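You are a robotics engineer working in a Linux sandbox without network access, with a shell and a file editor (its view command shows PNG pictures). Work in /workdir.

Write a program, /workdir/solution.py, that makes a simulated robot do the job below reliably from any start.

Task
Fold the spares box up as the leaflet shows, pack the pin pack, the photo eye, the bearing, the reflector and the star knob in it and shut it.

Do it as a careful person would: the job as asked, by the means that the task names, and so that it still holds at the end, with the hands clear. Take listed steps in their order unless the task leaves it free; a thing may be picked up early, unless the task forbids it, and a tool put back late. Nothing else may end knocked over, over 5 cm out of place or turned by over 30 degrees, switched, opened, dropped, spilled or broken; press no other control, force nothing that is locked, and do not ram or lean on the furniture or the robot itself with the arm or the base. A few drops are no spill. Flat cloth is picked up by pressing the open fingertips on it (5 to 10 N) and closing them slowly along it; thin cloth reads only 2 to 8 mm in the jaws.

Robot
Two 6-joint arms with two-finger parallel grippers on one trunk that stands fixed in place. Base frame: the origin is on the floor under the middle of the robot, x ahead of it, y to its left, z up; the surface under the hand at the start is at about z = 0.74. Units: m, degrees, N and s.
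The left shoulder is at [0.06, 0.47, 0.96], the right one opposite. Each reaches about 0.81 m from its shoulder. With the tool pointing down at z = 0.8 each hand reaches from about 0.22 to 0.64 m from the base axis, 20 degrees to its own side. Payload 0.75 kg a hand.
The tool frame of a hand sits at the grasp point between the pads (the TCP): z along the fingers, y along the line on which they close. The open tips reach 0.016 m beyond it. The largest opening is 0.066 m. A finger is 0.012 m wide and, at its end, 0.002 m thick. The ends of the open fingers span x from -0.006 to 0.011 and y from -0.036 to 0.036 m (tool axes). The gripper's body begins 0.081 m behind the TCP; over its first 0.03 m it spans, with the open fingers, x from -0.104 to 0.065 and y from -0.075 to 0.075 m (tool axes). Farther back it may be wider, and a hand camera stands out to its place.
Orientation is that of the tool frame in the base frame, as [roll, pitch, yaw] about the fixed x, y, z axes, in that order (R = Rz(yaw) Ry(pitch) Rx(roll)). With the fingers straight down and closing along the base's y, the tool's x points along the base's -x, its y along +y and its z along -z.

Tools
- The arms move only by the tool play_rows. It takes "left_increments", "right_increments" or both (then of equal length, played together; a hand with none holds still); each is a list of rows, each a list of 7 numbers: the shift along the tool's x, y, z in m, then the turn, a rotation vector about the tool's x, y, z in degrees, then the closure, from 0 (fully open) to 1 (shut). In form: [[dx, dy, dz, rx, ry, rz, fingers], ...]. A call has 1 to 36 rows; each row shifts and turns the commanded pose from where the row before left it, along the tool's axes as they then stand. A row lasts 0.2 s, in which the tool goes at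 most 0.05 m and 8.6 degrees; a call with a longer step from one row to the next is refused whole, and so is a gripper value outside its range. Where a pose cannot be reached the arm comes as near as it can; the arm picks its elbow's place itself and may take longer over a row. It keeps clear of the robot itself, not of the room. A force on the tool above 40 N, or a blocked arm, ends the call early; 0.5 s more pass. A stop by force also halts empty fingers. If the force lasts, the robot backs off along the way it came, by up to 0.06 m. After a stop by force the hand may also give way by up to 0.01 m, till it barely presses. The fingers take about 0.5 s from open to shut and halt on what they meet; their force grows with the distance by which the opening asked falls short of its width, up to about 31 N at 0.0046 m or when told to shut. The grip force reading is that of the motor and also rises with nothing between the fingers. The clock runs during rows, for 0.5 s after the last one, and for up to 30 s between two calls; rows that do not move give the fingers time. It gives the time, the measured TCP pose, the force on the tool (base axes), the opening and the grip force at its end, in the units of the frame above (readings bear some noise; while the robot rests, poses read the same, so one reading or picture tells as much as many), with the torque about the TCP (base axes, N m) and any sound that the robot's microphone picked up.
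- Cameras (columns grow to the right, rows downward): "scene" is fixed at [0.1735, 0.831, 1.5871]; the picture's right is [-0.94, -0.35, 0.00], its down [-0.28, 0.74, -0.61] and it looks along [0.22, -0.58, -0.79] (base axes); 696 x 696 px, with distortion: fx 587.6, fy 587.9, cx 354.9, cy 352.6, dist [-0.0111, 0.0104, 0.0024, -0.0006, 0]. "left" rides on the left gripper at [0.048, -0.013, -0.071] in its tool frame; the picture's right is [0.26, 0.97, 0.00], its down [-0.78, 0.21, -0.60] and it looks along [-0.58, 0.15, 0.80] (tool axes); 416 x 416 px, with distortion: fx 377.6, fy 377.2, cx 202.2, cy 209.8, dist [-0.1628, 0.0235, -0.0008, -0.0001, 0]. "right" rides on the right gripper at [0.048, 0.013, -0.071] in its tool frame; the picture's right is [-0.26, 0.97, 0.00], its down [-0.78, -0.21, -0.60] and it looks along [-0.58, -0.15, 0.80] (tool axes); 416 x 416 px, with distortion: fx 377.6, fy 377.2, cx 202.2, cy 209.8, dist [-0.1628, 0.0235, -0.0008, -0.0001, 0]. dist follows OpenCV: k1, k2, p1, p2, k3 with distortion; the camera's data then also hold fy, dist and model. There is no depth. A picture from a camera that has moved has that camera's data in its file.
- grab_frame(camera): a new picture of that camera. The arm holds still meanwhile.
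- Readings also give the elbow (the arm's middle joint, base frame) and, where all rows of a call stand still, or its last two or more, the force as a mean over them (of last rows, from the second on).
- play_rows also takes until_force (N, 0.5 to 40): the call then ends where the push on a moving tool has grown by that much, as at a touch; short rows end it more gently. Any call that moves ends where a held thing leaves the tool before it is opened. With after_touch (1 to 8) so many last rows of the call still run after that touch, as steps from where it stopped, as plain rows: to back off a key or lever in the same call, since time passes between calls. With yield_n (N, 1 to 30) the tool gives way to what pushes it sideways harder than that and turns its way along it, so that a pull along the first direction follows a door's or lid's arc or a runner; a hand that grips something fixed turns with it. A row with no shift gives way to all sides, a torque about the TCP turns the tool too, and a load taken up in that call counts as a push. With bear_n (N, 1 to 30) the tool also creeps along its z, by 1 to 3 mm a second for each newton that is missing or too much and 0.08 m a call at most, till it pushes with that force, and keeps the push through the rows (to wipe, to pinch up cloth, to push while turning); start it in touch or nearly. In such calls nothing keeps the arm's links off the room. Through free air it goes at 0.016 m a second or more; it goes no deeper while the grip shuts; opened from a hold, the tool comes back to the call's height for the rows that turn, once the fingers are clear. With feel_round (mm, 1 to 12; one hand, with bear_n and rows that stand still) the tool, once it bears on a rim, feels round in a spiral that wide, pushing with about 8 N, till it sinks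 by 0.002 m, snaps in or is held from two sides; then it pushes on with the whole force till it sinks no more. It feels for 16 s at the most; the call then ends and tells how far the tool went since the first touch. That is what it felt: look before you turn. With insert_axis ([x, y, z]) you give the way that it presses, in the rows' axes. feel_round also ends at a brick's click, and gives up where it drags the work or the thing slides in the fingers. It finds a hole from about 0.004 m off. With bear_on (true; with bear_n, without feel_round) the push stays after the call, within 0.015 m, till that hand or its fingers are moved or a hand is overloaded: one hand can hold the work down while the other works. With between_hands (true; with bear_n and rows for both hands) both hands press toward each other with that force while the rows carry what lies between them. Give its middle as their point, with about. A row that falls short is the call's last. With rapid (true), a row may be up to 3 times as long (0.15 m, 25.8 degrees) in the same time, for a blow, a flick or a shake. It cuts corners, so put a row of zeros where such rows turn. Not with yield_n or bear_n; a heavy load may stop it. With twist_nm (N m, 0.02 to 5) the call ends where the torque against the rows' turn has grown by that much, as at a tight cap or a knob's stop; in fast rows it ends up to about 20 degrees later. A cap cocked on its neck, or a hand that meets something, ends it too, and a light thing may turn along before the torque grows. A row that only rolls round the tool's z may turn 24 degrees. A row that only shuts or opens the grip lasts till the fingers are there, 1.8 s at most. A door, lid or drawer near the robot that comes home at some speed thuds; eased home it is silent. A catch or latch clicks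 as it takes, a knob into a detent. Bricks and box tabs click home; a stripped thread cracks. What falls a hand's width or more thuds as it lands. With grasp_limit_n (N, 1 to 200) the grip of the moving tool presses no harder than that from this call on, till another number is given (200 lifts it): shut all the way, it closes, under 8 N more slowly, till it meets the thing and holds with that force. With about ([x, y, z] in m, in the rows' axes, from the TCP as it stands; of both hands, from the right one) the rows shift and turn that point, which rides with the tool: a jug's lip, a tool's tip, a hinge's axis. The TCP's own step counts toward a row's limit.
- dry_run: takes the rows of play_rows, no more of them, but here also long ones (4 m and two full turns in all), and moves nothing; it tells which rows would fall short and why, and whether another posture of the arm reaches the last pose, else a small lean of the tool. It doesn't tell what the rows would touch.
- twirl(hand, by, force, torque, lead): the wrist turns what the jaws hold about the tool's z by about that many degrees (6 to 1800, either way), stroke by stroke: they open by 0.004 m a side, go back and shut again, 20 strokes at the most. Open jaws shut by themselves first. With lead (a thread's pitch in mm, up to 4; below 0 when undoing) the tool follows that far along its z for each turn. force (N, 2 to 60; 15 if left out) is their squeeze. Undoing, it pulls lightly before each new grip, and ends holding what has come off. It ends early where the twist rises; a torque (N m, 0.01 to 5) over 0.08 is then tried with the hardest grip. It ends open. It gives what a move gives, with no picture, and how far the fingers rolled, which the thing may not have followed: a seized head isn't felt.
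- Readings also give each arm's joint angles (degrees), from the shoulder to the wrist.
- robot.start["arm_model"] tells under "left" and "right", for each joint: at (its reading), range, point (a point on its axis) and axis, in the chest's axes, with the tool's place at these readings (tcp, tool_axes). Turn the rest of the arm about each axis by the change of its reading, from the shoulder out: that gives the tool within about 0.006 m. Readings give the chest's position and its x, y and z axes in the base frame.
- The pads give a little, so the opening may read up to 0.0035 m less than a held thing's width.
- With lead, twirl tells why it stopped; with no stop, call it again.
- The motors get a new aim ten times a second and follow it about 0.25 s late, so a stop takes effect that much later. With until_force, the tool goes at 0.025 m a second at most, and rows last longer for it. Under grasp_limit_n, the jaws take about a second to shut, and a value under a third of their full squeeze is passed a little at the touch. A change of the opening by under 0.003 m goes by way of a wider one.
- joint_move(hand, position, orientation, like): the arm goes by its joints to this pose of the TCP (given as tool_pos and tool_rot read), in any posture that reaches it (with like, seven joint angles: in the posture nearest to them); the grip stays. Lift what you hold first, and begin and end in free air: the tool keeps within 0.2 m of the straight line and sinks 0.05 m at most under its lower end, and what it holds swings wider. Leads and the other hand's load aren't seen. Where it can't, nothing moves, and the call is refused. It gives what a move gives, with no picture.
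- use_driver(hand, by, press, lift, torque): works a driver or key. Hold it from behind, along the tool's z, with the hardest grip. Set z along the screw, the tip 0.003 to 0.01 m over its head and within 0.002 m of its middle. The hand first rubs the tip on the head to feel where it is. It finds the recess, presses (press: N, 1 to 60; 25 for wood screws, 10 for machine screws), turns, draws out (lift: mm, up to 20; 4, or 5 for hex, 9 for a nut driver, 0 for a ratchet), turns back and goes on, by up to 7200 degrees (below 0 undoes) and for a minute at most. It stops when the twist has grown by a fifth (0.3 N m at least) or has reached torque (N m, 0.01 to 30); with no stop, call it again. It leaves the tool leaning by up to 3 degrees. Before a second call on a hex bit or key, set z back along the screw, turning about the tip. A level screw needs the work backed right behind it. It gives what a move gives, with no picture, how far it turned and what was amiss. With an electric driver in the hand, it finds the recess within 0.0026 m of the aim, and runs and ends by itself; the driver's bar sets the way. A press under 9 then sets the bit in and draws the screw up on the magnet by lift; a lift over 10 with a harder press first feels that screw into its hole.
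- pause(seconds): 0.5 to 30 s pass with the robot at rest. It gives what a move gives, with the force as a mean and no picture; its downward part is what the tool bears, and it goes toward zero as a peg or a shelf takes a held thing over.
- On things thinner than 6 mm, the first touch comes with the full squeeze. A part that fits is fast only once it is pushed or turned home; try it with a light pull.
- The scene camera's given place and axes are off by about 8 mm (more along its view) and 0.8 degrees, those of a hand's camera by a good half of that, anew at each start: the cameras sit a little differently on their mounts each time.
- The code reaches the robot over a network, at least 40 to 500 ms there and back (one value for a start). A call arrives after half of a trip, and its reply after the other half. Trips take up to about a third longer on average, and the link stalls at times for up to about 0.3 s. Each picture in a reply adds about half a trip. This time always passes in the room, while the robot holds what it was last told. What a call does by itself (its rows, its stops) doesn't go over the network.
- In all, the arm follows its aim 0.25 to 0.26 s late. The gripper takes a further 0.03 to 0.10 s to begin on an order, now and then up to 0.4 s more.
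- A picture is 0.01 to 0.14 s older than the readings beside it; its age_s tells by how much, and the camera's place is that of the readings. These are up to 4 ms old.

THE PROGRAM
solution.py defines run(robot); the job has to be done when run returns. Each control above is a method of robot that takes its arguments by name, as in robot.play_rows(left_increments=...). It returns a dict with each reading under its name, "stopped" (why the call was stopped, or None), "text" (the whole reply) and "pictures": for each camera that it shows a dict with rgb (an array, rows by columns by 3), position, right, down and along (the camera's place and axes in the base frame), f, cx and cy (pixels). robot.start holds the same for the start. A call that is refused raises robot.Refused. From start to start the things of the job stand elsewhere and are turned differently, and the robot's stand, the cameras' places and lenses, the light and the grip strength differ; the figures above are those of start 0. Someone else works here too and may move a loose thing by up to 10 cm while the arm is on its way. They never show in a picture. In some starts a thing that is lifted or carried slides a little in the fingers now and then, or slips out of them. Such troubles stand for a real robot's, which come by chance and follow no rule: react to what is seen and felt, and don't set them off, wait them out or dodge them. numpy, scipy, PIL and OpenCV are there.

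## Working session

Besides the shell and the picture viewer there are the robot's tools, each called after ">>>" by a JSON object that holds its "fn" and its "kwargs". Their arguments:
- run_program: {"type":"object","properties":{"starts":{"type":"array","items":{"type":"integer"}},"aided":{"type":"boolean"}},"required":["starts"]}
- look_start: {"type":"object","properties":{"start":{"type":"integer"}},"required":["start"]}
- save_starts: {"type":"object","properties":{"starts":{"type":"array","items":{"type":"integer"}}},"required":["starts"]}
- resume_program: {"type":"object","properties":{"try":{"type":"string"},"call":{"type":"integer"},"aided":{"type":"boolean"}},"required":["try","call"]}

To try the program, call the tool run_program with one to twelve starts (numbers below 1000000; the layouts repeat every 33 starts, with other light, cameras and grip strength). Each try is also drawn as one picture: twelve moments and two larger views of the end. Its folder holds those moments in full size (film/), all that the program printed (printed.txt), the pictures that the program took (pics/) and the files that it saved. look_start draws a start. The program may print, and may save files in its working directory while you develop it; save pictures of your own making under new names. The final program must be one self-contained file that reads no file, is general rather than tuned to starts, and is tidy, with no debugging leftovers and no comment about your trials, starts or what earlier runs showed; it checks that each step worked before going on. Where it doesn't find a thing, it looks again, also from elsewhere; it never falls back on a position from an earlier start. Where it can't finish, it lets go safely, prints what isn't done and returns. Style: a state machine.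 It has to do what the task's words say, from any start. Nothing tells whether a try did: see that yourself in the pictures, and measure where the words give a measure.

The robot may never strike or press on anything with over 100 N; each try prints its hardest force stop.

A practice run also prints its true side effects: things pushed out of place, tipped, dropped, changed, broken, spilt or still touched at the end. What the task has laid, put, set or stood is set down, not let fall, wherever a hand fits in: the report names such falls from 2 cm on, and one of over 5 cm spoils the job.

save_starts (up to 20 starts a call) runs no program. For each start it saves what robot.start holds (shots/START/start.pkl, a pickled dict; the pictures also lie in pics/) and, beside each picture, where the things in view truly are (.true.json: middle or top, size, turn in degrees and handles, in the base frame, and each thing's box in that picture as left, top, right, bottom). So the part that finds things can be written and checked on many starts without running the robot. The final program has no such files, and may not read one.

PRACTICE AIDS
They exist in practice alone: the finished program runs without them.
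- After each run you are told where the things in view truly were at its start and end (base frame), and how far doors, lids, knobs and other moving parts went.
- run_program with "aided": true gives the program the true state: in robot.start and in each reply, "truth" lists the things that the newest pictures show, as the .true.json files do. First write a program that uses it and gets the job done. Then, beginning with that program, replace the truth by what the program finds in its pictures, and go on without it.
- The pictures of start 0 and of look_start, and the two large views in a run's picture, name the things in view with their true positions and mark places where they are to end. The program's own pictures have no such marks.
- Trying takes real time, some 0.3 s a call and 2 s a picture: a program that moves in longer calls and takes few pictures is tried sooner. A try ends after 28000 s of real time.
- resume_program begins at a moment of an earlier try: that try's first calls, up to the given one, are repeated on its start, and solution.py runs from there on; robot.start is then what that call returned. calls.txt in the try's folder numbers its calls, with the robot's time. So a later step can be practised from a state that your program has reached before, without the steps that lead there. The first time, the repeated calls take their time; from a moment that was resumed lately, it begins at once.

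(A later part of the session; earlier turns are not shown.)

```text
truly, parts that move: spares box front wall turns from 90 (shut) to 0 (open) degrees: -0 at the start, -0.2 to 90 on the way, 89.5 at the end; spares box wall top turns from 90 (shut) to 0 (open) degrees: -0 at the start, -0.1 to 96.5 on the way, 80 at the end; spares box inner wall turns from 90 (shut) to 0 (open) degrees: 0 at the start, -0.1 to 109.3 on the way, 99 at the end; spares box left front ear turns from 90 (shut) to 0 (open) degrees: -0 at the start, -39.6 to 146.7 on the way, 89.9 at the end; spares box right front ear turns from 90 (shut) to 0 (open) degrees: -0 at the start, -55.8 to 148.8 on the way, 89.6 at the end; spares box left side turns from 90 (shut) to 0 (open) degrees: 0 at the start, 0 to 149.3 on the way, 89.9 at the end; spares box right side turns from 90 (shut) to 0 (open) degrees: 0 at the start, 0 to 153.6 on the way, 89.9 at the end; spares box back wall turns from 90 (shut) to 0 (open) degrees: -0 at the start, -0.3 to 91 on the way, 88.7 at the end
TEST re-seat all
still dropped: [] [array([-46.,  -3.]), array([-10., -26.]), array([ 38., -31.]), array([43., 26.]), array([-4., 37.])]
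#665 The box is folded, packed and shut.
END #665 t=1266 real 1577s cpu 93s None {'survey': 1, 'calibrate': 2, 'make_room': 1, 'fold_sides': 11, 'clear_stand': 4, 'fold_front_ears': 6, 'lift_front': 2, 'roll_front': 2, 'fold_back_ears': 3, 'crease_lid': 12, 'raise_back': 3, 'pack': 12, 'shut': 1}

start 212: the program ran to its end; ended at 1285 s after 604 calls; force stops 1, the hardest at 40 N; side effects: pin pack was let fall 4 cm into its place; star knob was let fall 5 cm into its place; picture: runs/085_start212/film.png
truly, at the start (base frame, m): spares box middle [0.414, 0.349, 0.741], turned -4.0 degrees; pin pack middle [0.369, 0.097, 0.751], turned -164.0 degrees; spares box inside top [0.414, 0.351, 0.743], turned -4.0 degrees; photo eye middle [0.289, 0.021, 0.75], turned -103.0 degrees; bearing middle [0.412, -0.018, 0.748], turned -119.0 degrees; reflector middle [0.272, 0.135, 0.748], turned 33.0 degrees; star knob middle [0.627, 0.235, 0.752], turned -70.0 degrees; spares box left side middle [0.305, 0.357, 0.741], turned to 0.0 degrees (shut 90.0, open 0.0); spares box left front ear middle [0.298, 0.253, 0.741], turned to -0.0 degrees (shut 90.0, open 0.0); spares box front wall middle [0.407, 0.248, 0.741], turned to -0.0 degrees (shut 90.0, open 0.0); spares box wall top middle [0.405, 0.222, 0.741], turned to -0.0 degrees (shut 90.0, open 0.0); spares box inner wall middle [0.403, 0.197, 0.741], turned to 0.0 degrees (shut 90.0, open 0.0); spares box left back ear middle [0.313, 0.458, 0.741], turned to 0.0 degrees (shut 90.0, open 0.0); spares box back wall middle [0.421, 0.451, 0.741], turned to -0.0 degrees (shut 90.0, open 0.0); spares box right side middle [0.523, 0.342, 0.741], turned to 0.0 degrees (shut 90.0, open 0.0);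 spares box right front ear middle [0.515, 0.238, 0.741], turned to -0.0 degrees (shut 90.0, open 0.0)
truly, at the end (base frame, m): spares box middle [0.377, -0.017, 0.741], turned 5.0 degrees; pin pack middle [0.321, -0.013, 0.754], turned -81.0 degrees; spares box inside top [0.376, -0.016, 0.743], turned 5.0 degrees; photo eye middle [0.366, -0.038, 0.753], turned -92.0 degrees; bearing middle [0.42, -0.042, 0.751], turned -77.0 degrees; reflector middle [0.423, 0.01, 0.751], turned 89.0 degrees; star knob middle [0.368, 0.021, 0.755], turned -134.0 degrees; spares box left front ear middle [0.325, -0.098, 0.764], turned to 89.6 degrees (shut 90.0, open 0.0); spares box wall top middle [0.383, -0.093, 0.787], turned to 80.5 degrees (shut 90.0, open 0.0); spares box front wall middle [0.383, -0.096, 0.764], turned to 89.4 degrees (shut 90.0, open 0.0); spares box left side middle [0.29, -0.024, 0.764], turned to 90.3 degrees (shut 90.0, open 0.0); spares box inner wall middle [0.382, -0.089, 0.765], turned to 98.5 degrees (shut 90.0, open 0.0); spares box left lid wing middle [0.298, -0.02, 0.766], turned to 100.5 degrees (shut 90.0, open 0.0); spares box left back ear middle [0.31, 0.049, 0.764], turned to 99.3 degrees (shut 90.0, open 0.0); spares box lid middle [0.376, -0.011, 0.783], turned to 93.9 degrees (shut 90.0, open 0.0); spares box back wall middle [0.37, 0.062, 0.764], turned to 88.6 degrees (shut 90.0, open 0.0)
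truly, parts that move: spares box left side turns from 90 (shut) to 0 (open) degrees: 0 at the start, 0 to 150.7 on the way, 90.3 at the end; spares box left front ear turns from 90 (shut) to 0 (open) degrees: -0 at the start, -45.2 to 143.8 on the way, 89.6 at the end; spares box front wall turns from 90 (shut) to 0 (open) degrees: -0 at the start, -0.2 to 90 on the way, 89.4 at the end; spares box wall top turns from 90 (shut) to 0 (open) degrees: -0 at the start, -0.1 to 97.4 on the way, 80.5 at the end; spares box inner wall turns from 90 (shut) to 0 (open) degrees: 0 at the start, -0.1 to 109.2 on the way, 98.5 at the end; spares box left back ear turns from 90 (shut) to 0 (open) degrees: 0 at the start, -45.1 to 172 on the way, 99.3 at the end; spares box back wall turns from 90 (shut) to 0 (open) degrees: -0 at the start, -0.5 to 91 on the way, 88.6 at the end; spares box right side turns from 90 (shut) to 0 (open) degrees: 0 at the start, 0 to 156.5 on the way, 89.9 at the end
#458 TEST DROP pin pack 48
#461 packing the parts: test slip
#542 TEST DROP star knob 48
#545 packing the parts: test slip
#555 packing the parts: the fingers came down on the star knob
still dropped: [] [array([-44.,   6.]), array([ -6., -17.]), array([ 39., -30.]), array([41., 24.]), array([-5., 37.])]
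#604 The box is folded, packed and shut.
END #604 t=1285 real 1528s cpu 95s None {'survey': 1, 'calibrate': 2, 'make_room': 1, 'fold_sides': 11, 'clear_stand': 4, 'fold_front_ears': 5, 'lift_front': 2, 'roll_front': 2, 'fold_back_ears': 3, 'crease_lid': 12, 'raise_back': 3, 'pack': 9, 'shut': 1}

start 213: the program ran to its end; ended at 1164 s after 595 calls; force stops 1, the hardest at 47 N; side effects: none; picture: runs/085_start213/film.png
truly, at the start (base frame, m): spares box middle [0.363, 0.205, 0.741], turned -5.0 degrees; pin pack middle [0.397, -0.115, 0.751], turned -95.0 degrees; spares box inside top [0.363, 0.207, 0.743], turned -5.0 degrees; photo eye middle [0.593, -0.128, 0.75], turned -3.0 degrees; bearing middle [0.351, 0.003, 0.748], turned -80.0 degrees; reflector middle [0.478, 0.002, 0.748], turned 147.0 degrees; star knob middle [0.284, -0.083, 0.752], turned -114.0 degrees; spares box back wall middle [0.371, 0.307, 0.741], turned to -0.0 degrees (shut 90.0, open 0.0); spares box front wall middle [0.354, 0.104, 0.741], turned to -0.0 degrees (shut 90.0, open 0.0); spares box left side middle [0.254, 0.215, 0.741], turned to 0.0 degrees (shut 90.0, open 0.0); spares box right side middle [0.471, 0.196, 0.741], turned to 0.0 degrees (shut 90.0, open 0.0); spares box wall top middle [0.351, 0.078, 0.741], turned to -0.0 degrees (shut 90.0, open 0.0); spares box left back ear middle [0.263, 0.315, 0.741], turned to 0.0 degrees (shut 90.0, open 0.0); spares box right back ear middle [0.48, 0.297, 0.741], turned to 0.0 degrees (shut 90.0, open 0.0); spares box left front ear middle [0.245, 0.111, 0.741], turned to -0.0 degrees (shut 90.0, open 0.0); spares box right front ear middle [0.462, 0.092, 0.741], turned to -0.0 degrees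 (shut 90.0, open 0.0)
truly, at the end (base frame, m): spares box middle [0.395, -0.011, 0.741], turned -1.0 degrees; pin pack middle [0.342, -0.002, 0.754], turned -94.0 degrees; spares box inside top [0.395, -0.009, 0.743], turned -1.0 degrees; photo eye middle [0.383, -0.031, 0.753], turned 87.0 degrees; bearing middle [0.436, -0.04, 0.751], turned -78.0 degrees; reflector middle [0.443, 0.02, 0.751], turned -89.0 degrees; star knob middle [0.39, 0.026, 0.755], turned -144.0 degrees; spares box wall top middle [0.394, -0.087, 0.787], turned to 80.5 degrees (shut 90.0, open 0.0); spares box front wall middle [0.394, -0.09, 0.764], turned to 89.4 degrees (shut 90.0, open 0.0); spares box inner wall middle [0.394, -0.083, 0.765], turned to 98.5 degrees (shut 90.0, open 0.0); spares box lid flap middle [0.394, -0.079, 0.765], turned to 87.0 degrees (shut 90.0, open 0.0); spares box left side middle [0.309, -0.01, 0.764], turned to 90.9 degrees (shut 90.0, open 0.0); spares box left lid wing middle [0.315, -0.006, 0.768], turned to 96.5 degrees (shut 90.0, open 0.0); spares box lid middle [0.395, -0.005, 0.785], turned to 93.0 degrees (shut 90.0, open 0.0); spares box right front ear middle [0.452, -0.088, 0.764], turned to 89.6 degrees (shut 90.0, open 0.0); spares box back wall middle [0.396, 0.069, 0.764], turned to 88.5 degrees (shut 90.0, open 0.0)
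truly, parts that move: spares box back wall turns from 90 (shut) to 0 (open) degrees: -0 at the start, -0.2 to 91.4 on the way, 88.5 at the end; spares box front wall turns from 90 (shut) to 0 (open) degrees: -0 at the start, -0.1 to 90.5 on the way, 89.4 at the end; spares box left side turns from 90 (shut) to 0 (open) degrees: 0 at the start, 0 to 149.3 on the way, 90.9 at the end; spares box right side turns from 90 (shut) to 0 (open) degrees: 0 at the start, 0 to 156.7 on the way, 89.9 at the end; spares box wall top turns from 90 (shut) to 0 (open) degrees: -0 at the start, -0.1 to 97 on the way, 80.5 at the end; spares box left back ear turns from 90 (shut) to 0 (open) degrees: 0 at the start, -39.6 to 172 on the way, 110.3 at the end; spares box right back ear turns from 90 (shut) to 0 (open) degrees: 0 at the start, -65.7 to 172 on the way, 110.2 at the end; spares box left front ear turns from 90 (shut) to 0 (open) degrees: -0 at the start, -39.6 to 143.9 on the way, 89.6 at the end
#474 TEST DROP photo eye 48
#477 packing the parts: test slip
#526 TEST DROP reflector 48
#529 packing the parts: test slip
still dropped: [] [array([-45.,   7.]), array([-10., -26.]), array([ 41., -30.]), array([44., 33.]), array([-6., 39.])]
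#595 The box is folded, packed and shut.
END #595 t=1164 real 1405s cpu 90s None {'survey': 1, 'calibrate': 2, 'make_room': 3, 'fold_sides': 12, 'clear_stand': 2, 'fold_front_ears': 5, 'lift_front': 2, 'roll_front': 2, 'fold_back_ears': 3, 'crease_lid': 11, 'raise_back': 3, 'pack': 8, 'shut': 1}

start 214: the program ran to its end; ended at 1223 s after 620 calls; force stops 0; side effects: sp knob was dropped, not set down; star knob was let fall 6 cm into its place; picture: runs/085_start214/film.png
truly, at the start (base frame, m): spares box middle [0.387, 0.267, 0.741], turned 26.0 degrees; pin pack middle [0.595, -0.081, 0.751], turned 114.0 degrees; spares box inside top [0.386, 0.269, 0.743], turned 26.0 degrees; photo eye middle [0.297, -0.046, 0.75], turned -89.0 degrees; bearing middle [0.48, -0.213, 0.748], turned 0.0 degrees; reflector middle [0.396, -0.014, 0.748], turned 115.0 degrees; star knob middle [0.483, -0.11, 0.752], turned 65.0 degrees; spares box left side middle [0.288, 0.22, 0.741], turned to 0.0 degrees (shut 90.0, open 0.0); spares box front wall middle [0.431, 0.175, 0.741], turned to -0.0 degrees (shut 90.0, open 0.0); spares box left front ear middle [0.334, 0.126, 0.741], turned to -0.0 degrees (shut 90.0, open 0.0); spares box back wall middle [0.343, 0.359, 0.741], turned to -0.0 degrees (shut 90.0, open 0.0); spares box wall top middle [0.442, 0.152, 0.741], turned to -0.0 degrees (shut 90.0, open 0.0); spares box left back ear middle [0.245, 0.311, 0.741], turned to 0.0 degrees (shut 90.0, open 0.0); spares box inner wall middle [0.453, 0.129, 0.741], turned to 0.0 degrees (shut 90.0, open 0.0); spares box right side middle [0.485, 0.314, 0.741], turned to 0.0 degrees (shut 90.0, open 0.0); spares box right front ear middle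 [0.53, 0.22, 0.741], turned to -0.0 degrees (shut 90.0, open 0.0)
truly, at the end (base frame, m): spares box middle [0.405, -0.01, 0.741], turned 4.0 degrees; pin pack middle [0.35, -0.018, 0.754], turned 89.0 degrees; spares box inside top [0.405, -0.008, 0.743], turned 4.0 degrees; photo eye middle [0.395, -0.033, 0.753], turned -91.0 degrees; bearing middle [0.445, -0.038, 0.751], turned 61.0 degrees; reflector middle [0.451, 0.022, 0.751], turned 93.0 degrees; star knob middle [0.398, 0.024, 0.755], turned 159.0 degrees; spares box left front ear middle [0.352, -0.089, 0.764], turned to 89.6 degrees (shut 90.0, open 0.0); spares box wall top middle [0.41, -0.086, 0.786], turned to 92.7 degrees (shut 90.0, open 0.0); spares box left side middle [0.319, -0.015, 0.764], turned to 90.4 degrees (shut 90.0, open 0.0); spares box left lid wing middle [0.325, -0.011, 0.766], turned to 96.0 degrees (shut 90.0, open 0.0); spares box front wall middle [0.41, -0.089, 0.764], turned to 89.4 degrees (shut 90.0, open 0.0); spares box inner wall middle [0.41, -0.082, 0.764], turned to 86.4 degrees (shut 90.0, open 0.0); spares box lid middle [0.405, -0.004, 0.783], turned to 94.0 degrees (shut 90.0, open 0.0); spares box left back ear middle [0.339, 0.058, 0.764], turned to 98.8 degrees (shut 90.0, open 0.0); spares box right front ear middle [0.468, -0.082, 0.764], turned to 89.6 degrees (shut 90.0, open 0.0)
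truly, parts that move: spares box left side turns from 90 (shut) to 0 (open) degrees: 0 at the start, 0 to 151.4 on the way, 90.4 at the end; spares box front wall turns from 90 (shut) to 0 (open) degrees: -0 at the start, -0.2 to 90.7 on the way, 89.4 at the end; spares box left front ear turns from 90 (shut) to 0 (open) degrees: -0 at the start, -47.8 to 149.9 on the way, 89.6 at the end; spares box back wall turns from 90 (shut) to 0 (open) degrees: -0 at the start, -0.5 to 91 on the way, 88.5 at the end; spares box wall top turns from 90 (shut) to 0 (open) degrees: -0 at the start, -0.1 to 97.6 on the way, 92.7 at the end; spares box left back ear turns from 90 (shut) to 0 (open) degrees: 0 at the start, -47.8 to 172 on the way, 98.8 at the end; spares box inner wall turns from 90 (shut) to 0 (open) degrees: 0 at the start, -0.1 to 110.5 on the way, 86.4 at the end; spares box right side turns from 90 (shut) to 0 (open) degrees: 0 at the start, 0 to 154.9 on the way, 89.6 at the end
#465 packing the parts: the photo eye is not rightly in the fingers
#495 TEST DROP bearing 48
#498 packing the parts: test slip
#512 packing the parts: the fingers came down on the bearing
#520 packing the parts: the fingers came down on the bearing
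#566 TEST DROP star knob 62
#569 packing the parts: test slip
still dropped: [] [array([-45.,  -3.]), array([ -6., -17.]), array([ 39., -32.]), array([41., 28.]), array([-3., 30.])]
#620 The box is folded, packed and shut.
END #620 t=1223 real 1481s cpu 95s None {'survey': 1, 'calibrate': 2, 'make_room': 1, 'fold_sides': 10, 'clear_stand': 3, 'fold_front_ears': 6, 'lift_front': 2, 'roll_front': 2, 'fold_back_ears': 3, 'crease_lid': 12, 'raise_back': 3, 'pack': 11, 'shut': 1}

start 215: the program ran to its end; ended at 1440 s after 639 calls; force stops 1, the hardest at 41 N; side effects: reflector was let fall 4 cm into its place; picture: runs/085_start215/film.png
truly, at the start (base frame, m): spares box middle [0.481, 0.377, 0.741], turned -18.0 degrees; pin pack middle [0.522, -0.1, 0.751], turned -78.0 degrees; spares box inside top [0.482, 0.378, 0.743], turned -18.0 degrees; photo eye middle [0.488, 0.015, 0.75], turned -92.0 degrees; bearing middle [0.371, 0.017, 0.748], turned 173.0 degrees; reflector middle [0.563, 0.081, 0.748], turned 106.0 degrees; star knob middle [0.473, 0.118, 0.752], turned 39.0 degrees; inert cartridge middle [0.395, -0.685, 0.754], turned 3.0 degrees; inert cartridge middle [0.361, -0.685, 0.754], turned 3.0 degrees; inert cartridge middle [0.429, -0.685, 0.754], turned 3.0 degrees; inert cartridge middle [0.327, -0.685, 0.754], turned 3.0 degrees; inert cartridge middle [0.463, -0.685, 0.754], turned 3.0 degrees; grooved rubber pad middle [0.395, -0.685, 0.745], turned -90.0 degrees; pierced side plate middle [0.55, -0.74, 0.825], turned 0.0 degrees; pierced side plate middle [0.6, -0.74, 0.825], turned 0.0 degrees; spares box left front ear middle [0.345, 0.312, 0.741], turned to -0.0 degrees (shut 90.0, open 0.0)
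truly, at the end (base frame, m): spares box middle [0.381, 0.006, 0.741], turned 6.0 degrees; pin pack middle [0.33, 0.001, 0.754], turned -85.0 degrees; spares box inside top [0.381, 0.008, 0.743], turned 6.0 degrees; photo eye middle [0.37, -0.022, 0.753], turned -88.0 degrees; bearing middle [0.424, -0.021, 0.751], turned -153.0 degrees; reflector middle [0.427, 0.035, 0.751], turned 91.0 degrees; star knob middle [0.377, 0.044, 0.755], turned -5.0 degrees; inert cartridge middle [0.327, -0.685, 0.754], turned 3.0 degrees; inert cartridge middle [0.361, -0.685, 0.754], turned 3.0 degrees; inert cartridge middle [0.395, -0.685, 0.754], turned 3.0 degrees; grooved rubber pad middle [0.395, -0.685, 0.745], turned -90.0 degrees; short wooden tray middle [0.395, -0.86, 0.751], turned -90.0 degrees; inert cartridge middle [0.429, -0.685, 0.754], turned 3.0 degrees; inert cartridge middle [0.463, -0.685, 0.754], turned 3.0 degrees
truly, parts that move: spares box left front ear turns from 90 (shut) to 0 (open) degrees: -0 at the start, -58.4 to 147.1 on the way, 89.6 at the end; spares box left back ear turns from 90 (shut) to 0 (open) degrees: 0 at the start, -58.4 to 172 on the way, 100.7 at the end; spares box left side turns from 90 (shut) to 0 (open) degrees: 0 at the start, 0 to 154.5 on the way, 90.5 at the end; spares box left lid wing turns from 90 (shut) to 0 (open) degrees: 0 at the start, 0 to 165.4 on the way, 95.9 at the end; spares box back wall turns from 90 (shut) to 0 (open) degrees: -0 at the start, -0.2 to 91 on the way, 88.7 at the end; spares box lid turns from 90 (shut) to 0 (open) degrees: 0 at the start, -0.3 to 93.1 on the way, 93.1 at the end; spares box front wall turns from 90 (shut) to 0 (open) degrees: -0 at the start, -0.2 to 90 on the way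, 89.5 at the end; spares box wall top turns from 90 (shut) to 0 (open) degrees: -0 at the start, -0.1 to 97.8 on the way, 80 at the end
#485 TEST DROP pin pack 62
#488 packing the parts: test slip
#534 packing the parts: stopped in row 1 (right hand): the held thing left the tool
#568 TEST DROP reflector 62
#571 packing the parts: test slip
still dropped: [] [array([-47.,  -0.]), array([ -7., -23.]), array([ 38., -32.]), array([42., 27.]), array([-2., 38.])]
#639 The box is folded, packed and shut.
END #639 t=1440 real 1647s cpu 91s None {'survey': 1, 'calibrate': 2, 'make_room': 1, 'fold_sides': 11, 'clear_stand': 4, 'fold_front_ears': 6, 'lift_front': 2, 'roll_front': 2, 'fold_back_ears': 3, 'crease_lid': 12, 'raise_back': 3, 'pack': 10, 'shut': 1}

start 216: the program ran to its end; ended at 1336 s after 667 calls; force stops 1, the hardest at 40 N; side effects: photo eye was let fall 4 cm into its place; star knob was let fall 5 cm into its place; picture: runs/085_start216/film.png
truly, at the start (base frame, m): spares box middle [0.406, 0.321, 0.741], turned 34.0 degrees; pin pack middle [0.412, 0.048, 0.751], turned 10.0 degrees; spares box inside top [0.405, 0.322, 0.743], turned 34.0 degrees; photo eye middle [0.53, 0.126, 0.75], turned 33.0 degrees; bearing middle [0.596, -0.059, 0.748], turned 99.0 degrees; reflector middle [0.405, -0.03, 0.748], turned 4.0 degrees; star knob middle [0.29, 0.07, 0.752], turned 62.0 degrees; spares box left side middle [0.315, 0.261, 0.741], turned to 0.0 degrees (shut 90.0, open 0.0); spares box left front ear middle [0.372, 0.174, 0.741], turned to -0.0 degrees (shut 90.0, open 0.0); spares box front wall middle [0.462, 0.236, 0.741], turned to -0.0 degrees (shut 90.0, open 0.0); spares box wall top middle [0.476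, 0.215, 0.741], turned to -0.0 degrees (shut 90.0, open 0.0); spares box left back ear middle [0.259, 0.345, 0.741], turned to 0.0 degrees (shut 90.0, open 0.0); spares box inner wall middle [0.49, 0.193, 0.741], turned to 0.0 degrees (shut 90.0, open 0.0); spares box back wall middle [0.349, 0.406, 0.741], turned to -0.0 degrees (shut 90.0, open 0.0); spares box right side middle [0.497, 0.381, 0.741], turned to 0.0 degrees (shut 90.0, open 0.0); spares box right front ear middle [0.554, 0.294, 0.741], turned to -0.0 degrees (shut 90.0, open 0.0)
truly, at the end (base frame, m): spares box middle [0.39, -0.002, 0.741], turned -2.0 degrees; pin pack middle [0.339, -0.003, 0.754], turned 89.0 degrees; spares box inside top [0.39, 0.0, 0.743], turned -2.0 degrees; photo eye middle [0.38, -0.024, 0.753], turned 83.0 degrees; reflector middle [0.443, 0.026, 0.751], turned 92.0 degrees; star knob middle [0.391, 0.035, 0.755], turned 114.0 degrees; spares box wall top middle [0.387, -0.078, 0.787], turned to 80.7 degrees (shut 90.0, open 0.0); spares box front wall middle [0.387, -0.081, 0.764], turned to 89.4 degrees (shut 90.0, open 0.0); spares box inner wall middle [0.387, -0.074, 0.765], turned to 98.3 degrees (shut 90.0, open 0.0); spares box left side middle [0.304, 0.001, 0.764], turned to 90.5 degrees (shut 90.0, open 0.0); spares box left lid wing middle [0.31, 0.005, 0.766], turned to 95.7 degrees (shut 90.0, open 0.0); spares box right front ear middle [0.445, -0.08, 0.764], turned to 89.6 degrees (shut 90.0, open 0.0); spares box lid middle [0.39, 0.005, 0.784], turned to 94.7 degrees (shut 90.0, open 0.0); spares box back wall middle [0.393, 0.078, 0.764], turned to 87.6 degrees (shut 90.0, open 0.0); spares box right side middle [0.476, -0.005, 0.764], turned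 to 89.6 degrees (shut 90.0, open 0.0)
truly, parts that move: spares box left side turns from 90 (shut) to 0 (open) degrees: 0 at the start, 0 to 156.3 on the way, 90.5 at the end; spares box left front ear turns from 90 (shut) to 0 (open) degrees: -0 at the start, -64.5 to 143.9 on the way, 89.6 at the end; spares box front wall turns from 90 (shut) to 0 (open) degrees: -0 at the start, -0.2 to 90.5 on the way, 89.4 at the end; spares box wall top turns from 90 (shut) to 0 (open) degrees: -0 at the start, -0.1 to 97.6 on the way, 80.7 at the end; spares box left back ear turns from 90 (shut) to 0 (open) degrees: 0 at the start, -64.4 to 172 on the way, 112 at the end; spares box inner wall turns from 90 (shut) to 0 (open) degrees: 0 at the start, -0.1 to 109.5 on the way, 98.3 at the end; spares box back wall turns from 90 (shut) to 0 (open) degrees: -0 at the start, -0.3 to 91.5 on the way, 87.6 at the end; spares box right side turns from 90 (shut) to 0 (open) degrees: 0 at the start, 0 to 153.8 on the way, 89.6 at the end
#204 making room for the folded box: the fingers came down on the photo eye
#544 TEST DROP photo eye 62
#547 packing the parts: test slip
#612 TEST DROP star knob 62
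#615 packing the parts: test slip
still dropped: [] [array([-46.,  -3.]), array([ -3., -28.]), array([ 41., -24.]), array([39., 27.]), array([-2., 36.])]
#667 The box is folded, packed and shut.
END #667 t=1336 real 1668s cpu 102s None {'survey': 1, 'calibrate': 2, 'make_room': 1, 'fold_sides': 15, 'clear_stand': 5, 'fold_front_ears': 5, 'lift_front': 2, 'roll_front': 2, 'fold_back_ears': 3, 'crease_lid': 12, 'raise_back': 3, 'pack': 8, 'shut': 1}

start 217: the program ran to its end; ended at 1186 s after 613 calls; force stops 0; side effects: sp bearing was dropped, not set down; sp knob was dropped, not set down; bearing was let fall 5 cm into its place; star knob was let fall 6 cm into its place; picture: runs/085_start217/film.png
truly, at the start (base frame, m): spares box middle [0.475, 0.309, 0.741], turned 49.0 degrees; pin pack middle [0.308, -0.049, 0.751], turned 70.0 degrees; spares box inside top [0.474, 0.31, 0.743], turned 49.0 degrees; photo eye middle [0.418, -0.16, 0.75], turned 166.0 degrees; bearing middle [0.4, 0.001, 0.748], turned 81.0 degrees; reflector middle [0.498, -0.082, 0.748], turned 93.0 degrees; star knob middle [0.578, -0.026, 0.752], turned 65.0 degrees; spares box left side middle [0.404, 0.226, 0.741], turned to 0.0 degrees (shut 90.0, open 0.0); spares box left front ear middle [0.484, 0.159, 0.741], turned to -0.0 degrees (shut 90.0, open 0.0); spares box left back ear middle [0.328, 0.292, 0.741], turned to 0.0 degrees (shut 90.0, open 0.0); spares box front wall middle [0.553, 0.243, 0.741], turned to -0.0 degrees (shut 90.0, open 0.0); spares box back wall middle [0.398, 0.375, 0.741], turned to -0.0 degrees (shut 90.0, open 0.0); spares box wall top middle [0.572, 0.226, 0.741], turned to -0.0 degrees (shut 90.0, open 0.0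); spares box inner wall middle [0.592, 0.21, 0.741], turned to 0.0 degrees (shut 90.0, open 0.0); spares box right side middle [0.546, 0.392, 0.741], turned to 0.0 degrees (shut 90.0, open 0.0); spares box left lid wing middle [0.258, 0.364, 0.741], turned to 0.0 degrees (shut 90.0, open 0.0)
truly, at the end (base frame, m): spares box middle [0.378, -0.013, 0.741], turned 2.0 degrees; pin pack middle [0.328, -0.015, 0.754], turned 90.0 degrees; spares box inside top [0.378, -0.011, 0.743], turned 2.0 degrees; photo eye middle [0.366, -0.039, 0.753], turned -89.0 degrees; bearing middle [0.42, -0.046, 0.751], turned 39.0 degrees; reflector middle [0.422, 0.017, 0.751], turned 91.0 degrees; star knob middle [0.377, 0.042, 0.758], turned 169.0 degrees; inert cartridge middle [0.327, -0.785, 0.754], turned 3.0 degrees; inert cartridge middle [0.361, -0.785, 0.754], turned 3.0 degrees; inert cartridge middle [0.395, -0.785, 0.754], turned 3.0 degrees; inert cartridge middle [0.429, -0.785, 0.754], turned 3.0 degrees; inert cartridge middle [0.463, -0.785, 0.754], turned 3.0 degrees; grooved rubber pad middle [0.395, -0.785, 0.745], turned -90.0 degrees; spares box wall top middle [0.38, -0.089, 0.787], turned to 79.2 degrees (shut 90.0, open 0.0); spares box front wall middle [0.38, -0.092, 0.764], turned to 89.5 degrees (shut 90.0, open 0.0); spares box inner wall middle [0.38, -0.085, 0.766], turned to 99.7 degrees (shut 90.0, open 0.0)
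truly, parts that move: spares box left side turns from 90 (shut) to 0 (open) degrees: 0 at the start, 0 to 149.1 on the way, 90 at the end; spares box left front ear turns from 90 (shut) to 0 (open) degrees: -0 at the start, -38.7 to 147.8 on the way, 89.6 at the end; spares box left back ear turns from 90 (shut) to 0 (open) degrees: 0 at the start, -38.7 to 172 on the way, 99.3 at the end; spares box front wall turns from 90 (shut) to 0 (open) degrees: -0 at the start, -0.2 to 90.1 on the way, 89.5 at the end; spares box back wall turns from 90 (shut) to 0 (open) degrees: -0 at the start, -0.5 to 91 on the way, 88.6 at the end; spares box wall top turns from 90 (shut) to 0 (open) degrees: -0 at the start, -0.1 to 93.2 on the way, 79.2 at the end; spares box inner wall turns from 90 (shut) to 0 (open) degrees: 0 at the start, -0.1 to 109.3 on the way, 99.7 at the end; spares box right side turns from 90 (shut) to 0 (open) degrees: 0 at the start, 0 to 151.2 on the way, 89.9 at the end
#524 TEST DROP bearing 62
#527 packing the parts: test slip
#576 TEST DROP star knob 62
#579 packing the parts: test slip
still dropped: ['star knob'] [array([-47.,  -2.]), array([ -6., -19.]), array([ 38., -34.]), array([42., 26.]), array([ 5., 77.])]
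#613 The box is folded, packed and shut.
END #613 t=1186 real 1429s cpu 86s None {'survey': 1, 'calibrate': 2, 'make_room': 1, 'fold_sides': 12, 'clear_stand': 4, 'fold_front_ears': 6, 'lift_front': 2, 'roll_front': 3, 'fold_back_ears': 3, 'crease_lid': 10, 'raise_back': 3, 'pack': 7, 'shut': 1}

start 218: the program ran to its end; ended at 1441 s after 744 calls; force stops 4, the hardest at 46 N; side effects: sp pins was dropped, not set down; pin pack was let fall 5 cm into its place; picture: runs/085_start218/film.png
truly, at the start (base frame, m): spares box middle [0.351, 0.315, 0.741], turned 158.0 degrees; pin pack middle [0.444, -0.174, 0.751], turned 161.0 degrees; spares box inside top [0.35, 0.314, 0.743], turned 158.0 degrees; photo eye middle [0.457, -0.299, 0.75], turned -71.0 degrees; bearing middle [0.324, -0.124, 0.748], turned 99.0 degrees; reflector middle [0.486, -0.084, 0.748], turned -93.0 degrees; star knob middle [0.559, 0.003, 0.752], turned 154.0 degrees; spares box left side middle [0.452, 0.275, 0.741], turned to 0.0 degrees (shut 90.0, open 0.0); spares box left back ear middle [0.414, 0.181, 0.741], turned to 0.0 degrees (shut 90.0, open 0.0); spares box back wall middle [0.313, 0.221, 0.741], turned to -0.0 degrees (shut 90.0, open 0.0); spares box left front ear middle [0.491, 0.371, 0.741], turned to -0.0 degrees (shut 90.0, open 0.0); spares box front wall middle [0.389, 0.41, 0.741], turned to -0.0 degrees (shut 90.0, open 0.0); spares box left lid wing middle [0.368, 0.092, 0.741], turned to 0.0 degrees (shut 90.0, open 0.0); spares box wall top middle [0.398, 0.434, 0.741], turned to -0.0 degrees (shut 90.0, open 0.0); spares box lid middle [0.277, 0.131, 0.741], turned to -0.0 degrees (shut 90.0, open 0.0); spares box right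 side middle [0.25, 0.356, 0.741], turned to 0.0 degrees (shut 90.0, open 0.0)
truly, at the end (base frame, m): spares box middle [0.391, -0.065, 0.741], turned -28.0 degrees; pin pack middle [0.338, -0.037, 0.754], turned -119.0 degrees; spares box inside top [0.392, -0.064, 0.743], turned -28.0 degrees; photo eye middle [0.378, -0.071, 0.753], turned 60.0 degrees; bearing middle [0.42, -0.105, 0.751], turned 78.0 degrees; reflector middle [0.451, -0.066, 0.751], turned -112.0 degrees; star knob middle [0.41, -0.023, 0.755], turned 154.0 degrees; spares box wall top middle [0.356, -0.132, 0.787], turned to 81.3 degrees (shut 90.0, open 0.0); spares box front wall middle [0.354, -0.135, 0.764], turned to 89.4 degrees (shut 90.0, open 0.0); spares box inner wall middle [0.357, -0.129, 0.765], turned to 97.7 degrees (shut 90.0, open 0.0); spares box left lid wing middle [0.357, 0.039, 0.846], turned to 98.1 degrees (shut 90.0, open 0.0); spares box left side middle [0.316, -0.025, 0.764], turned to 91.7 degrees (shut 90.0, open 0.0); spares box lid flap middle [0.428, 0.002, 0.938], turned to -13.2 degrees (shut 90.0, open 0.0); spares box right side middle [0.467, -0.106, 0.764], turned to 91.7 degrees (shut 90.0, open 0.0); spares box lid middle [0.435, 0.017, 0.847], turned to 54.7 degrees (shut 90.0, open 0.0); spares box left back ear middle [0.371, 0.026, 0.763], turned to 100.6 degrees (shut 90.0, open 0.0)
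truly, parts that move: spares box left side turns from 90 (shut) to 0 (open) degrees: 0 at the start, 0 to 151.7 on the way, 91.7 at the end; spares box left back ear turns from 90 (shut) to 0 (open) degrees: 0 at the start, -49 to 172 on the way, 100.6 at the end; spares box back wall turns from 90 (shut) to 0 (open) degrees: -0 at the start, -0.6 to 91.4 on the way, 48 at the end; spares box left front ear turns from 90 (shut) to 0 (open) degrees: -0 at the start, -49 to 148.1 on the way, 89.6 at the end; spares box front wall turns from 90 (shut) to 0 (open) degrees: -0 at the start, -0.2 to 90.6 on the way, 89.4 at the end; spares box left lid wing turns from 90 (shut) to 0 (open) degrees: 0 at the start, 0 to 167.8 on the way, 98.1 at the end; spares box wall top turns from 90 (shut) to 0 (open) degrees: -0 at the start, -0.1 to 97.8 on the way, 81.3 at the end; spares box lid turns from 90 (shut) to 0 (open) degrees: -0 at the start, -0.4 to 90.3 on the way, 54.7 at the end
#66 folding up the sides: stopped in row 2 (left hand): the force on the tool passed its limit at 40 N (the readin
#584 TEST DROP pin pack 62
#587 packing the parts: test slip
still dropped: ['pin pack'] [array([-59.,  -2.]), array([ -7., -23.]), array([ 41., -29.]), array([39., 30.]), array([-3., 39.])]
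#706 shutting the lid: the box is not as it was
#717 shutting the lid: the box is not as it was
#725 shutting the lid: the box is not as it was
#732 shutting the lid: the box is not as it was
#740 shutting the lid: the side of the box is not in the fingers
#744 Not done: shutting the lid.
END #744 t=1441 real 1922s cpu 117s shut {'survey': 1, 'calibrate': 2, 'make_room': 1, 'fold_sides': 17, 'clear_stand': 4, 'fold_front_ears': 6, 'lift_front': 2, 'roll_front': 2, 'fold_back_ears': 3, 'crease_lid': 14, 'raise_back': 3, 'pack': 7, 'shut': 7}

start 219: the program ran to its end; ended at 1398 s after 589 calls; force stops 0; side effects: none; picture: runs/085_start219/film.png
truly, at the start (base frame, m): spares box middle [0.44, 0.325, 0.741], turned -1.0 degrees; pin pack middle [0.334, -0.022, 0.751], turned -134.0 degrees; spares box inside top [0.44, 0.327, 0.743], turned -1.0 degrees; photo eye middle [0.471, -0.023, 0.75], turned -175.0 degrees; bearing middle [0.421, -0.224, 0.748], turned 24.0 degrees; reflector middle [0.532, -0.161, 0.748], turned 23.0 degrees; star knob middle [0.477, 0.074, 0.752], turned 66.0 degrees; spares box left side middle [0.331, 0.327, 0.741], turned to 0.0 degrees (shut 90.0, open 0.0); spares box front wall middle [0.438, 0.223, 0.741], turned to -0.0 degrees (shut 90.0, open 0.0); spares box wall top middle [0.437, 0.197, 0.741], turned to -0.0 degrees (shut 90.0, open 0.0); spares box left front ear middle [0.329, 0.223, 0.741], turned to -0.0 degrees (shut 90.0, open 0.0); spares box inner wall middle [0.437, 0.172, 0.741], turned to 0.0 degrees (shut 90.0, open 0.0); spares box back wall middle [0.442, 0.427, 0.741], turned to -0.0 degrees (shut 90.0, open 0.0); spares box right side middle [0.549, 0.323, 0.741],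 turned to 0.0 degrees (shut 90.0, open 0.0); spares box left back ear middle [0.333, 0.428, 0.741], turned to 0.0 degrees (shut 90.0, open 0.0); spares box right front ear middle [0.547, 0.218, 0.741], turned to -0.0 degrees (shut 90.0, open 0.0)
truly, at the end (base frame, m): spares box middle [0.401, -0.003, 0.741], turned -5.0 degrees; pin pack middle [0.347, 0.002, 0.754], turned -94.0 degrees; spares box inside top [0.401, -0.001, 0.743], turned -5.0 degrees; photo eye middle [0.387, -0.024, 0.753], turned -102.0 degrees; bearing middle [0.44, -0.036, 0.751], turned 75.0 degrees; reflector middle [0.455, 0.021, 0.751], turned 88.0 degrees; star knob middle [0.402, 0.032, 0.755], turned 50.0 degrees; spares box wall top middle [0.395, -0.079, 0.787], turned to 80.8 degrees (shut 90.0, open 0.0); spares box front wall middle [0.395, -0.082, 0.764], turned to 89.4 degrees (shut 90.0, open 0.0); spares box inner wall middle [0.395, -0.075, 0.765], turned to 98.2 degrees (shut 90.0, open 0.0); spares box lid flap middle [0.395, -0.071, 0.768], turned to 88.0 degrees (shut 90.0, open 0.0); spares box left side middle [0.315, 0.004, 0.764], turned to 90.8 degrees (shut 90.0, open 0.0); spares box left lid wing middle [0.321, 0.007, 0.769], turned to 96.9 degrees (shut 90.0, open 0.0); spares box right front ear middle [0.453, -0.083, 0.764], turned to 89.6 degrees (shut 90.0, open 0.0); spares box lid middle [0.401, 0.003, 0.786], turned to 91.8 degrees (shut 90.0, open 0.0); spares box left back ear middle [0.346, 0.073, 0.764], turned to 99.1 degrees (shut 90.0, open 0.0)
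truly, parts that move: spares box left side turns from 90 (shut) to 0 (open) degrees: 0 at the start, 0 to 149.4 on the way, 90.8 at the end; spares box front wall turns from 90 (shut) to 0 (open) degrees: -0 at the start, -0.2 to 90 on the way, 89.4 at the end; spares box wall top turns from 90 (shut) to 0 (open) degrees: -0 at the start, -0.1 to 97.8 on the way, 80.8 at the end; spares box left front ear turns from 90 (shut) to 0 (open) degrees: -0 at the start, -40.3 to 146 on the way, 89.6 at the end; spares box inner wall turns from 90 (shut) to 0 (open) degrees: 0 at the start, -0.1 to 109.4 on the way, 98.2 at the end; spares box back wall turns from 90 (shut) to 0 (open) degrees: -0 at the start, -0.2 to 91.4 on the way, 88.3 at the end; spares box right side turns from 90 (shut) to 0 (open) degrees: 0 at the start, 0 to 155.3 on the way, 88.6 at the end; spares box left back ear turns from 90 (shut) to 0 (open) degrees: 0 at the start, -40.3 to 172 on the way, 99.1 at the end
#519 TEST DROP reflector 62
#522 packing the parts: test slip
still dropped: [] [array([-45.,   2.]), array([ -5., -20.]), array([ 40., -32.]), array([43., 26.]), array([-3., 35.])]
#589 The box is folded, packed and shut.
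END #589 t=1398 real 1677s cpu 94s None {'survey': 1, 'calibrate': 2, 'make_room': 1, 'fold_sides': 14, 'clear_stand': 5, 'fold_front_ears': 4, 'lift_front': 2, 'roll_front': 2, 'fold_back_ears': 3, 'crease_lid': 10, 'raise_back': 3, 'pack': 7, 'shut': 1}

start 220: the program ran to its end; ended at 1134 s after 590 calls; force stops 0; side effects: sp knob was dropped, not set down; star knob was let fall 6 cm into its place; picture: runs/085_start220/film.png
truly, at the start (base frame, m): spares box middle [0.456, 0.224, 0.741], turned 2.0 degrees; pin pack middle [0.437, -0.1, 0.751], turned 88.0 degrees; spares box inside top [0.456, 0.226, 0.743], turned 2.0 degrees; photo eye middle [0.308, -0.103, 0.75], turned 124.0 degrees; bearing middle [0.596, -0.124, 0.748], turned 48.0 degrees; reflector middle [0.361, -0.008, 0.748], turned 13.0 degrees; star knob middle [0.273, 0.113, 0.752], turned -70.0 degrees; spares box left side middle [0.347, 0.22, 0.741], turned to 0.0 degrees (shut 90.0, open 0.0); spares box left back ear middle [0.343, 0.321, 0.741], turned to 0.0 degrees (shut 90.0, open 0.0); spares box left front ear middle [0.352, 0.116, 0.741], turned to -0.0 degrees (shut 90.0, open 0.0); spares box inner wall middle [0.463, 0.071, 0.741], turned to 0.0 degrees (shut 90.0, open 0.0); spares box back wall middle [0.452, 0.326, 0.741], turned to -0.0 degrees (shut 90.0, open 0.0); spares box wall top middle [0.461, 0.097, 0.741], turned to -0.0 degrees (shut 90.0, open 0.0); spares box front wall middle [0.46, 0.122, 0.741], turned to -0.0 degrees (shut 90.0, open 0.0); spares box left lid wing middle [0.349, 0.421, 0.741], turned to 0.0 degrees (shut 90.0, open 0.0); spares box lid middle [0.448, 0.422, 0.741], turned to 0.0 degrees (shut 90.0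, open 0.0)
truly, at the end (base frame, m): spares box middle [0.383, -0.014, 0.741], turned -1.0 degrees; spares box wall top middle [0.382, -0.09, 0.787], turned to 80.3 degrees (shut 90.0, open 0.0); spares box front wall middle [0.382, -0.093, 0.764], turned to 89.4 degrees (shut 90.0, open 0.0); spares box inner wall middle [0.382, -0.086, 0.765], turned to 98.7 degrees (shut 90.0, open 0.0); spares box lid flap middle [0.382, -0.082, 0.768], turned to 87.9 degrees (shut 90.0, open 0.0); spares box left side middle [0.297, -0.013, 0.764], turned to 90.6 degrees (shut 90.0, open 0.0); spares box left lid wing middle [0.303, -0.009, 0.769], turned to 96.2 degrees (shut 90.0, open 0.0); spares box lid middle [0.383, -0.007, 0.786], turned to 91.9 degrees (shut 90.0, open 0.0); spares box back wall middle [0.384, 0.066, 0.764], turned to 88.3 degrees (shut 90.0, open 0.0); spares box right back ear middle [0.445, 0.058, 0.764], turned to 97.6 degrees (shut 90.0, open 0.0); spares box right lid wing middle [0.463, -0.011, 0.769], turned to 97.2 degrees (shut 90.0, open 0.0); spares box right side middle [0.469, -0.015, 0.764], turned to 89.9 degrees (shut 90.0, open 0.0)
truly, parts that move: spares box left side turns from 90 (shut) to 0 (open) degrees: 0 at the start, 0 to 147.8 on the way, 90.6 at the end; spares box left back ear turns from 90 (shut) to 0 (open) degrees: 0 at the start, -34.2 to 172 on the way, 98.4 at the end; spares box left front ear turns from 90 (shut) to 0 (open) degrees: -0 at the start, -34.2 to 152.6 on the way, 89.6 at the end; spares box inner wall turns from 90 (shut) to 0 (open) degrees: 0 at the start, -0.1 to 109.4 on the way, 98.7 at the end; spares box back wall turns from 90 (shut) to 0 (open) degrees: -0 at the start, -0.2 to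 90.9 on the way, 88.3 at the end; spares box wall top turns from 90 (shut) to 0 (open) degrees: -0 at the start, -0.2 to 98.1 on the way, 80.3 at the end; spares box front wall turns from 90 (shut) to 0 (open) degrees: -0 at the start, -0.2 to 90 on the way, 89.4 at the end; spares box left lid wing turns from 90 (shut) to 0 (open) degrees: 0 at the start, 0 to 164.9 on the way, 96.2 at the end
#553 TEST DROP star knob 62
#556 packing the parts: test slip
still dropped: ['star knob'] [array([-46.,   2.]), array([ -7., -17.]), array([ 38., -25.]), array([40., 27.]), array([13., 75.])]
#590 The box is folded, packed and shut.
END #590 t=1134 real 1375s cpu 86s None {'survey': 1, 'calibrate': 2, 'make_room': 2, 'fold_sides': 12, 'clear_stand': 1, 'fold_front_ears': 7, 'lift_front': 2, 'roll_front': 2, 'fold_back_ears': 3, 'crease_lid': 13, 'raise_back': 3, 'pack': 6, 'shut': 1}
```

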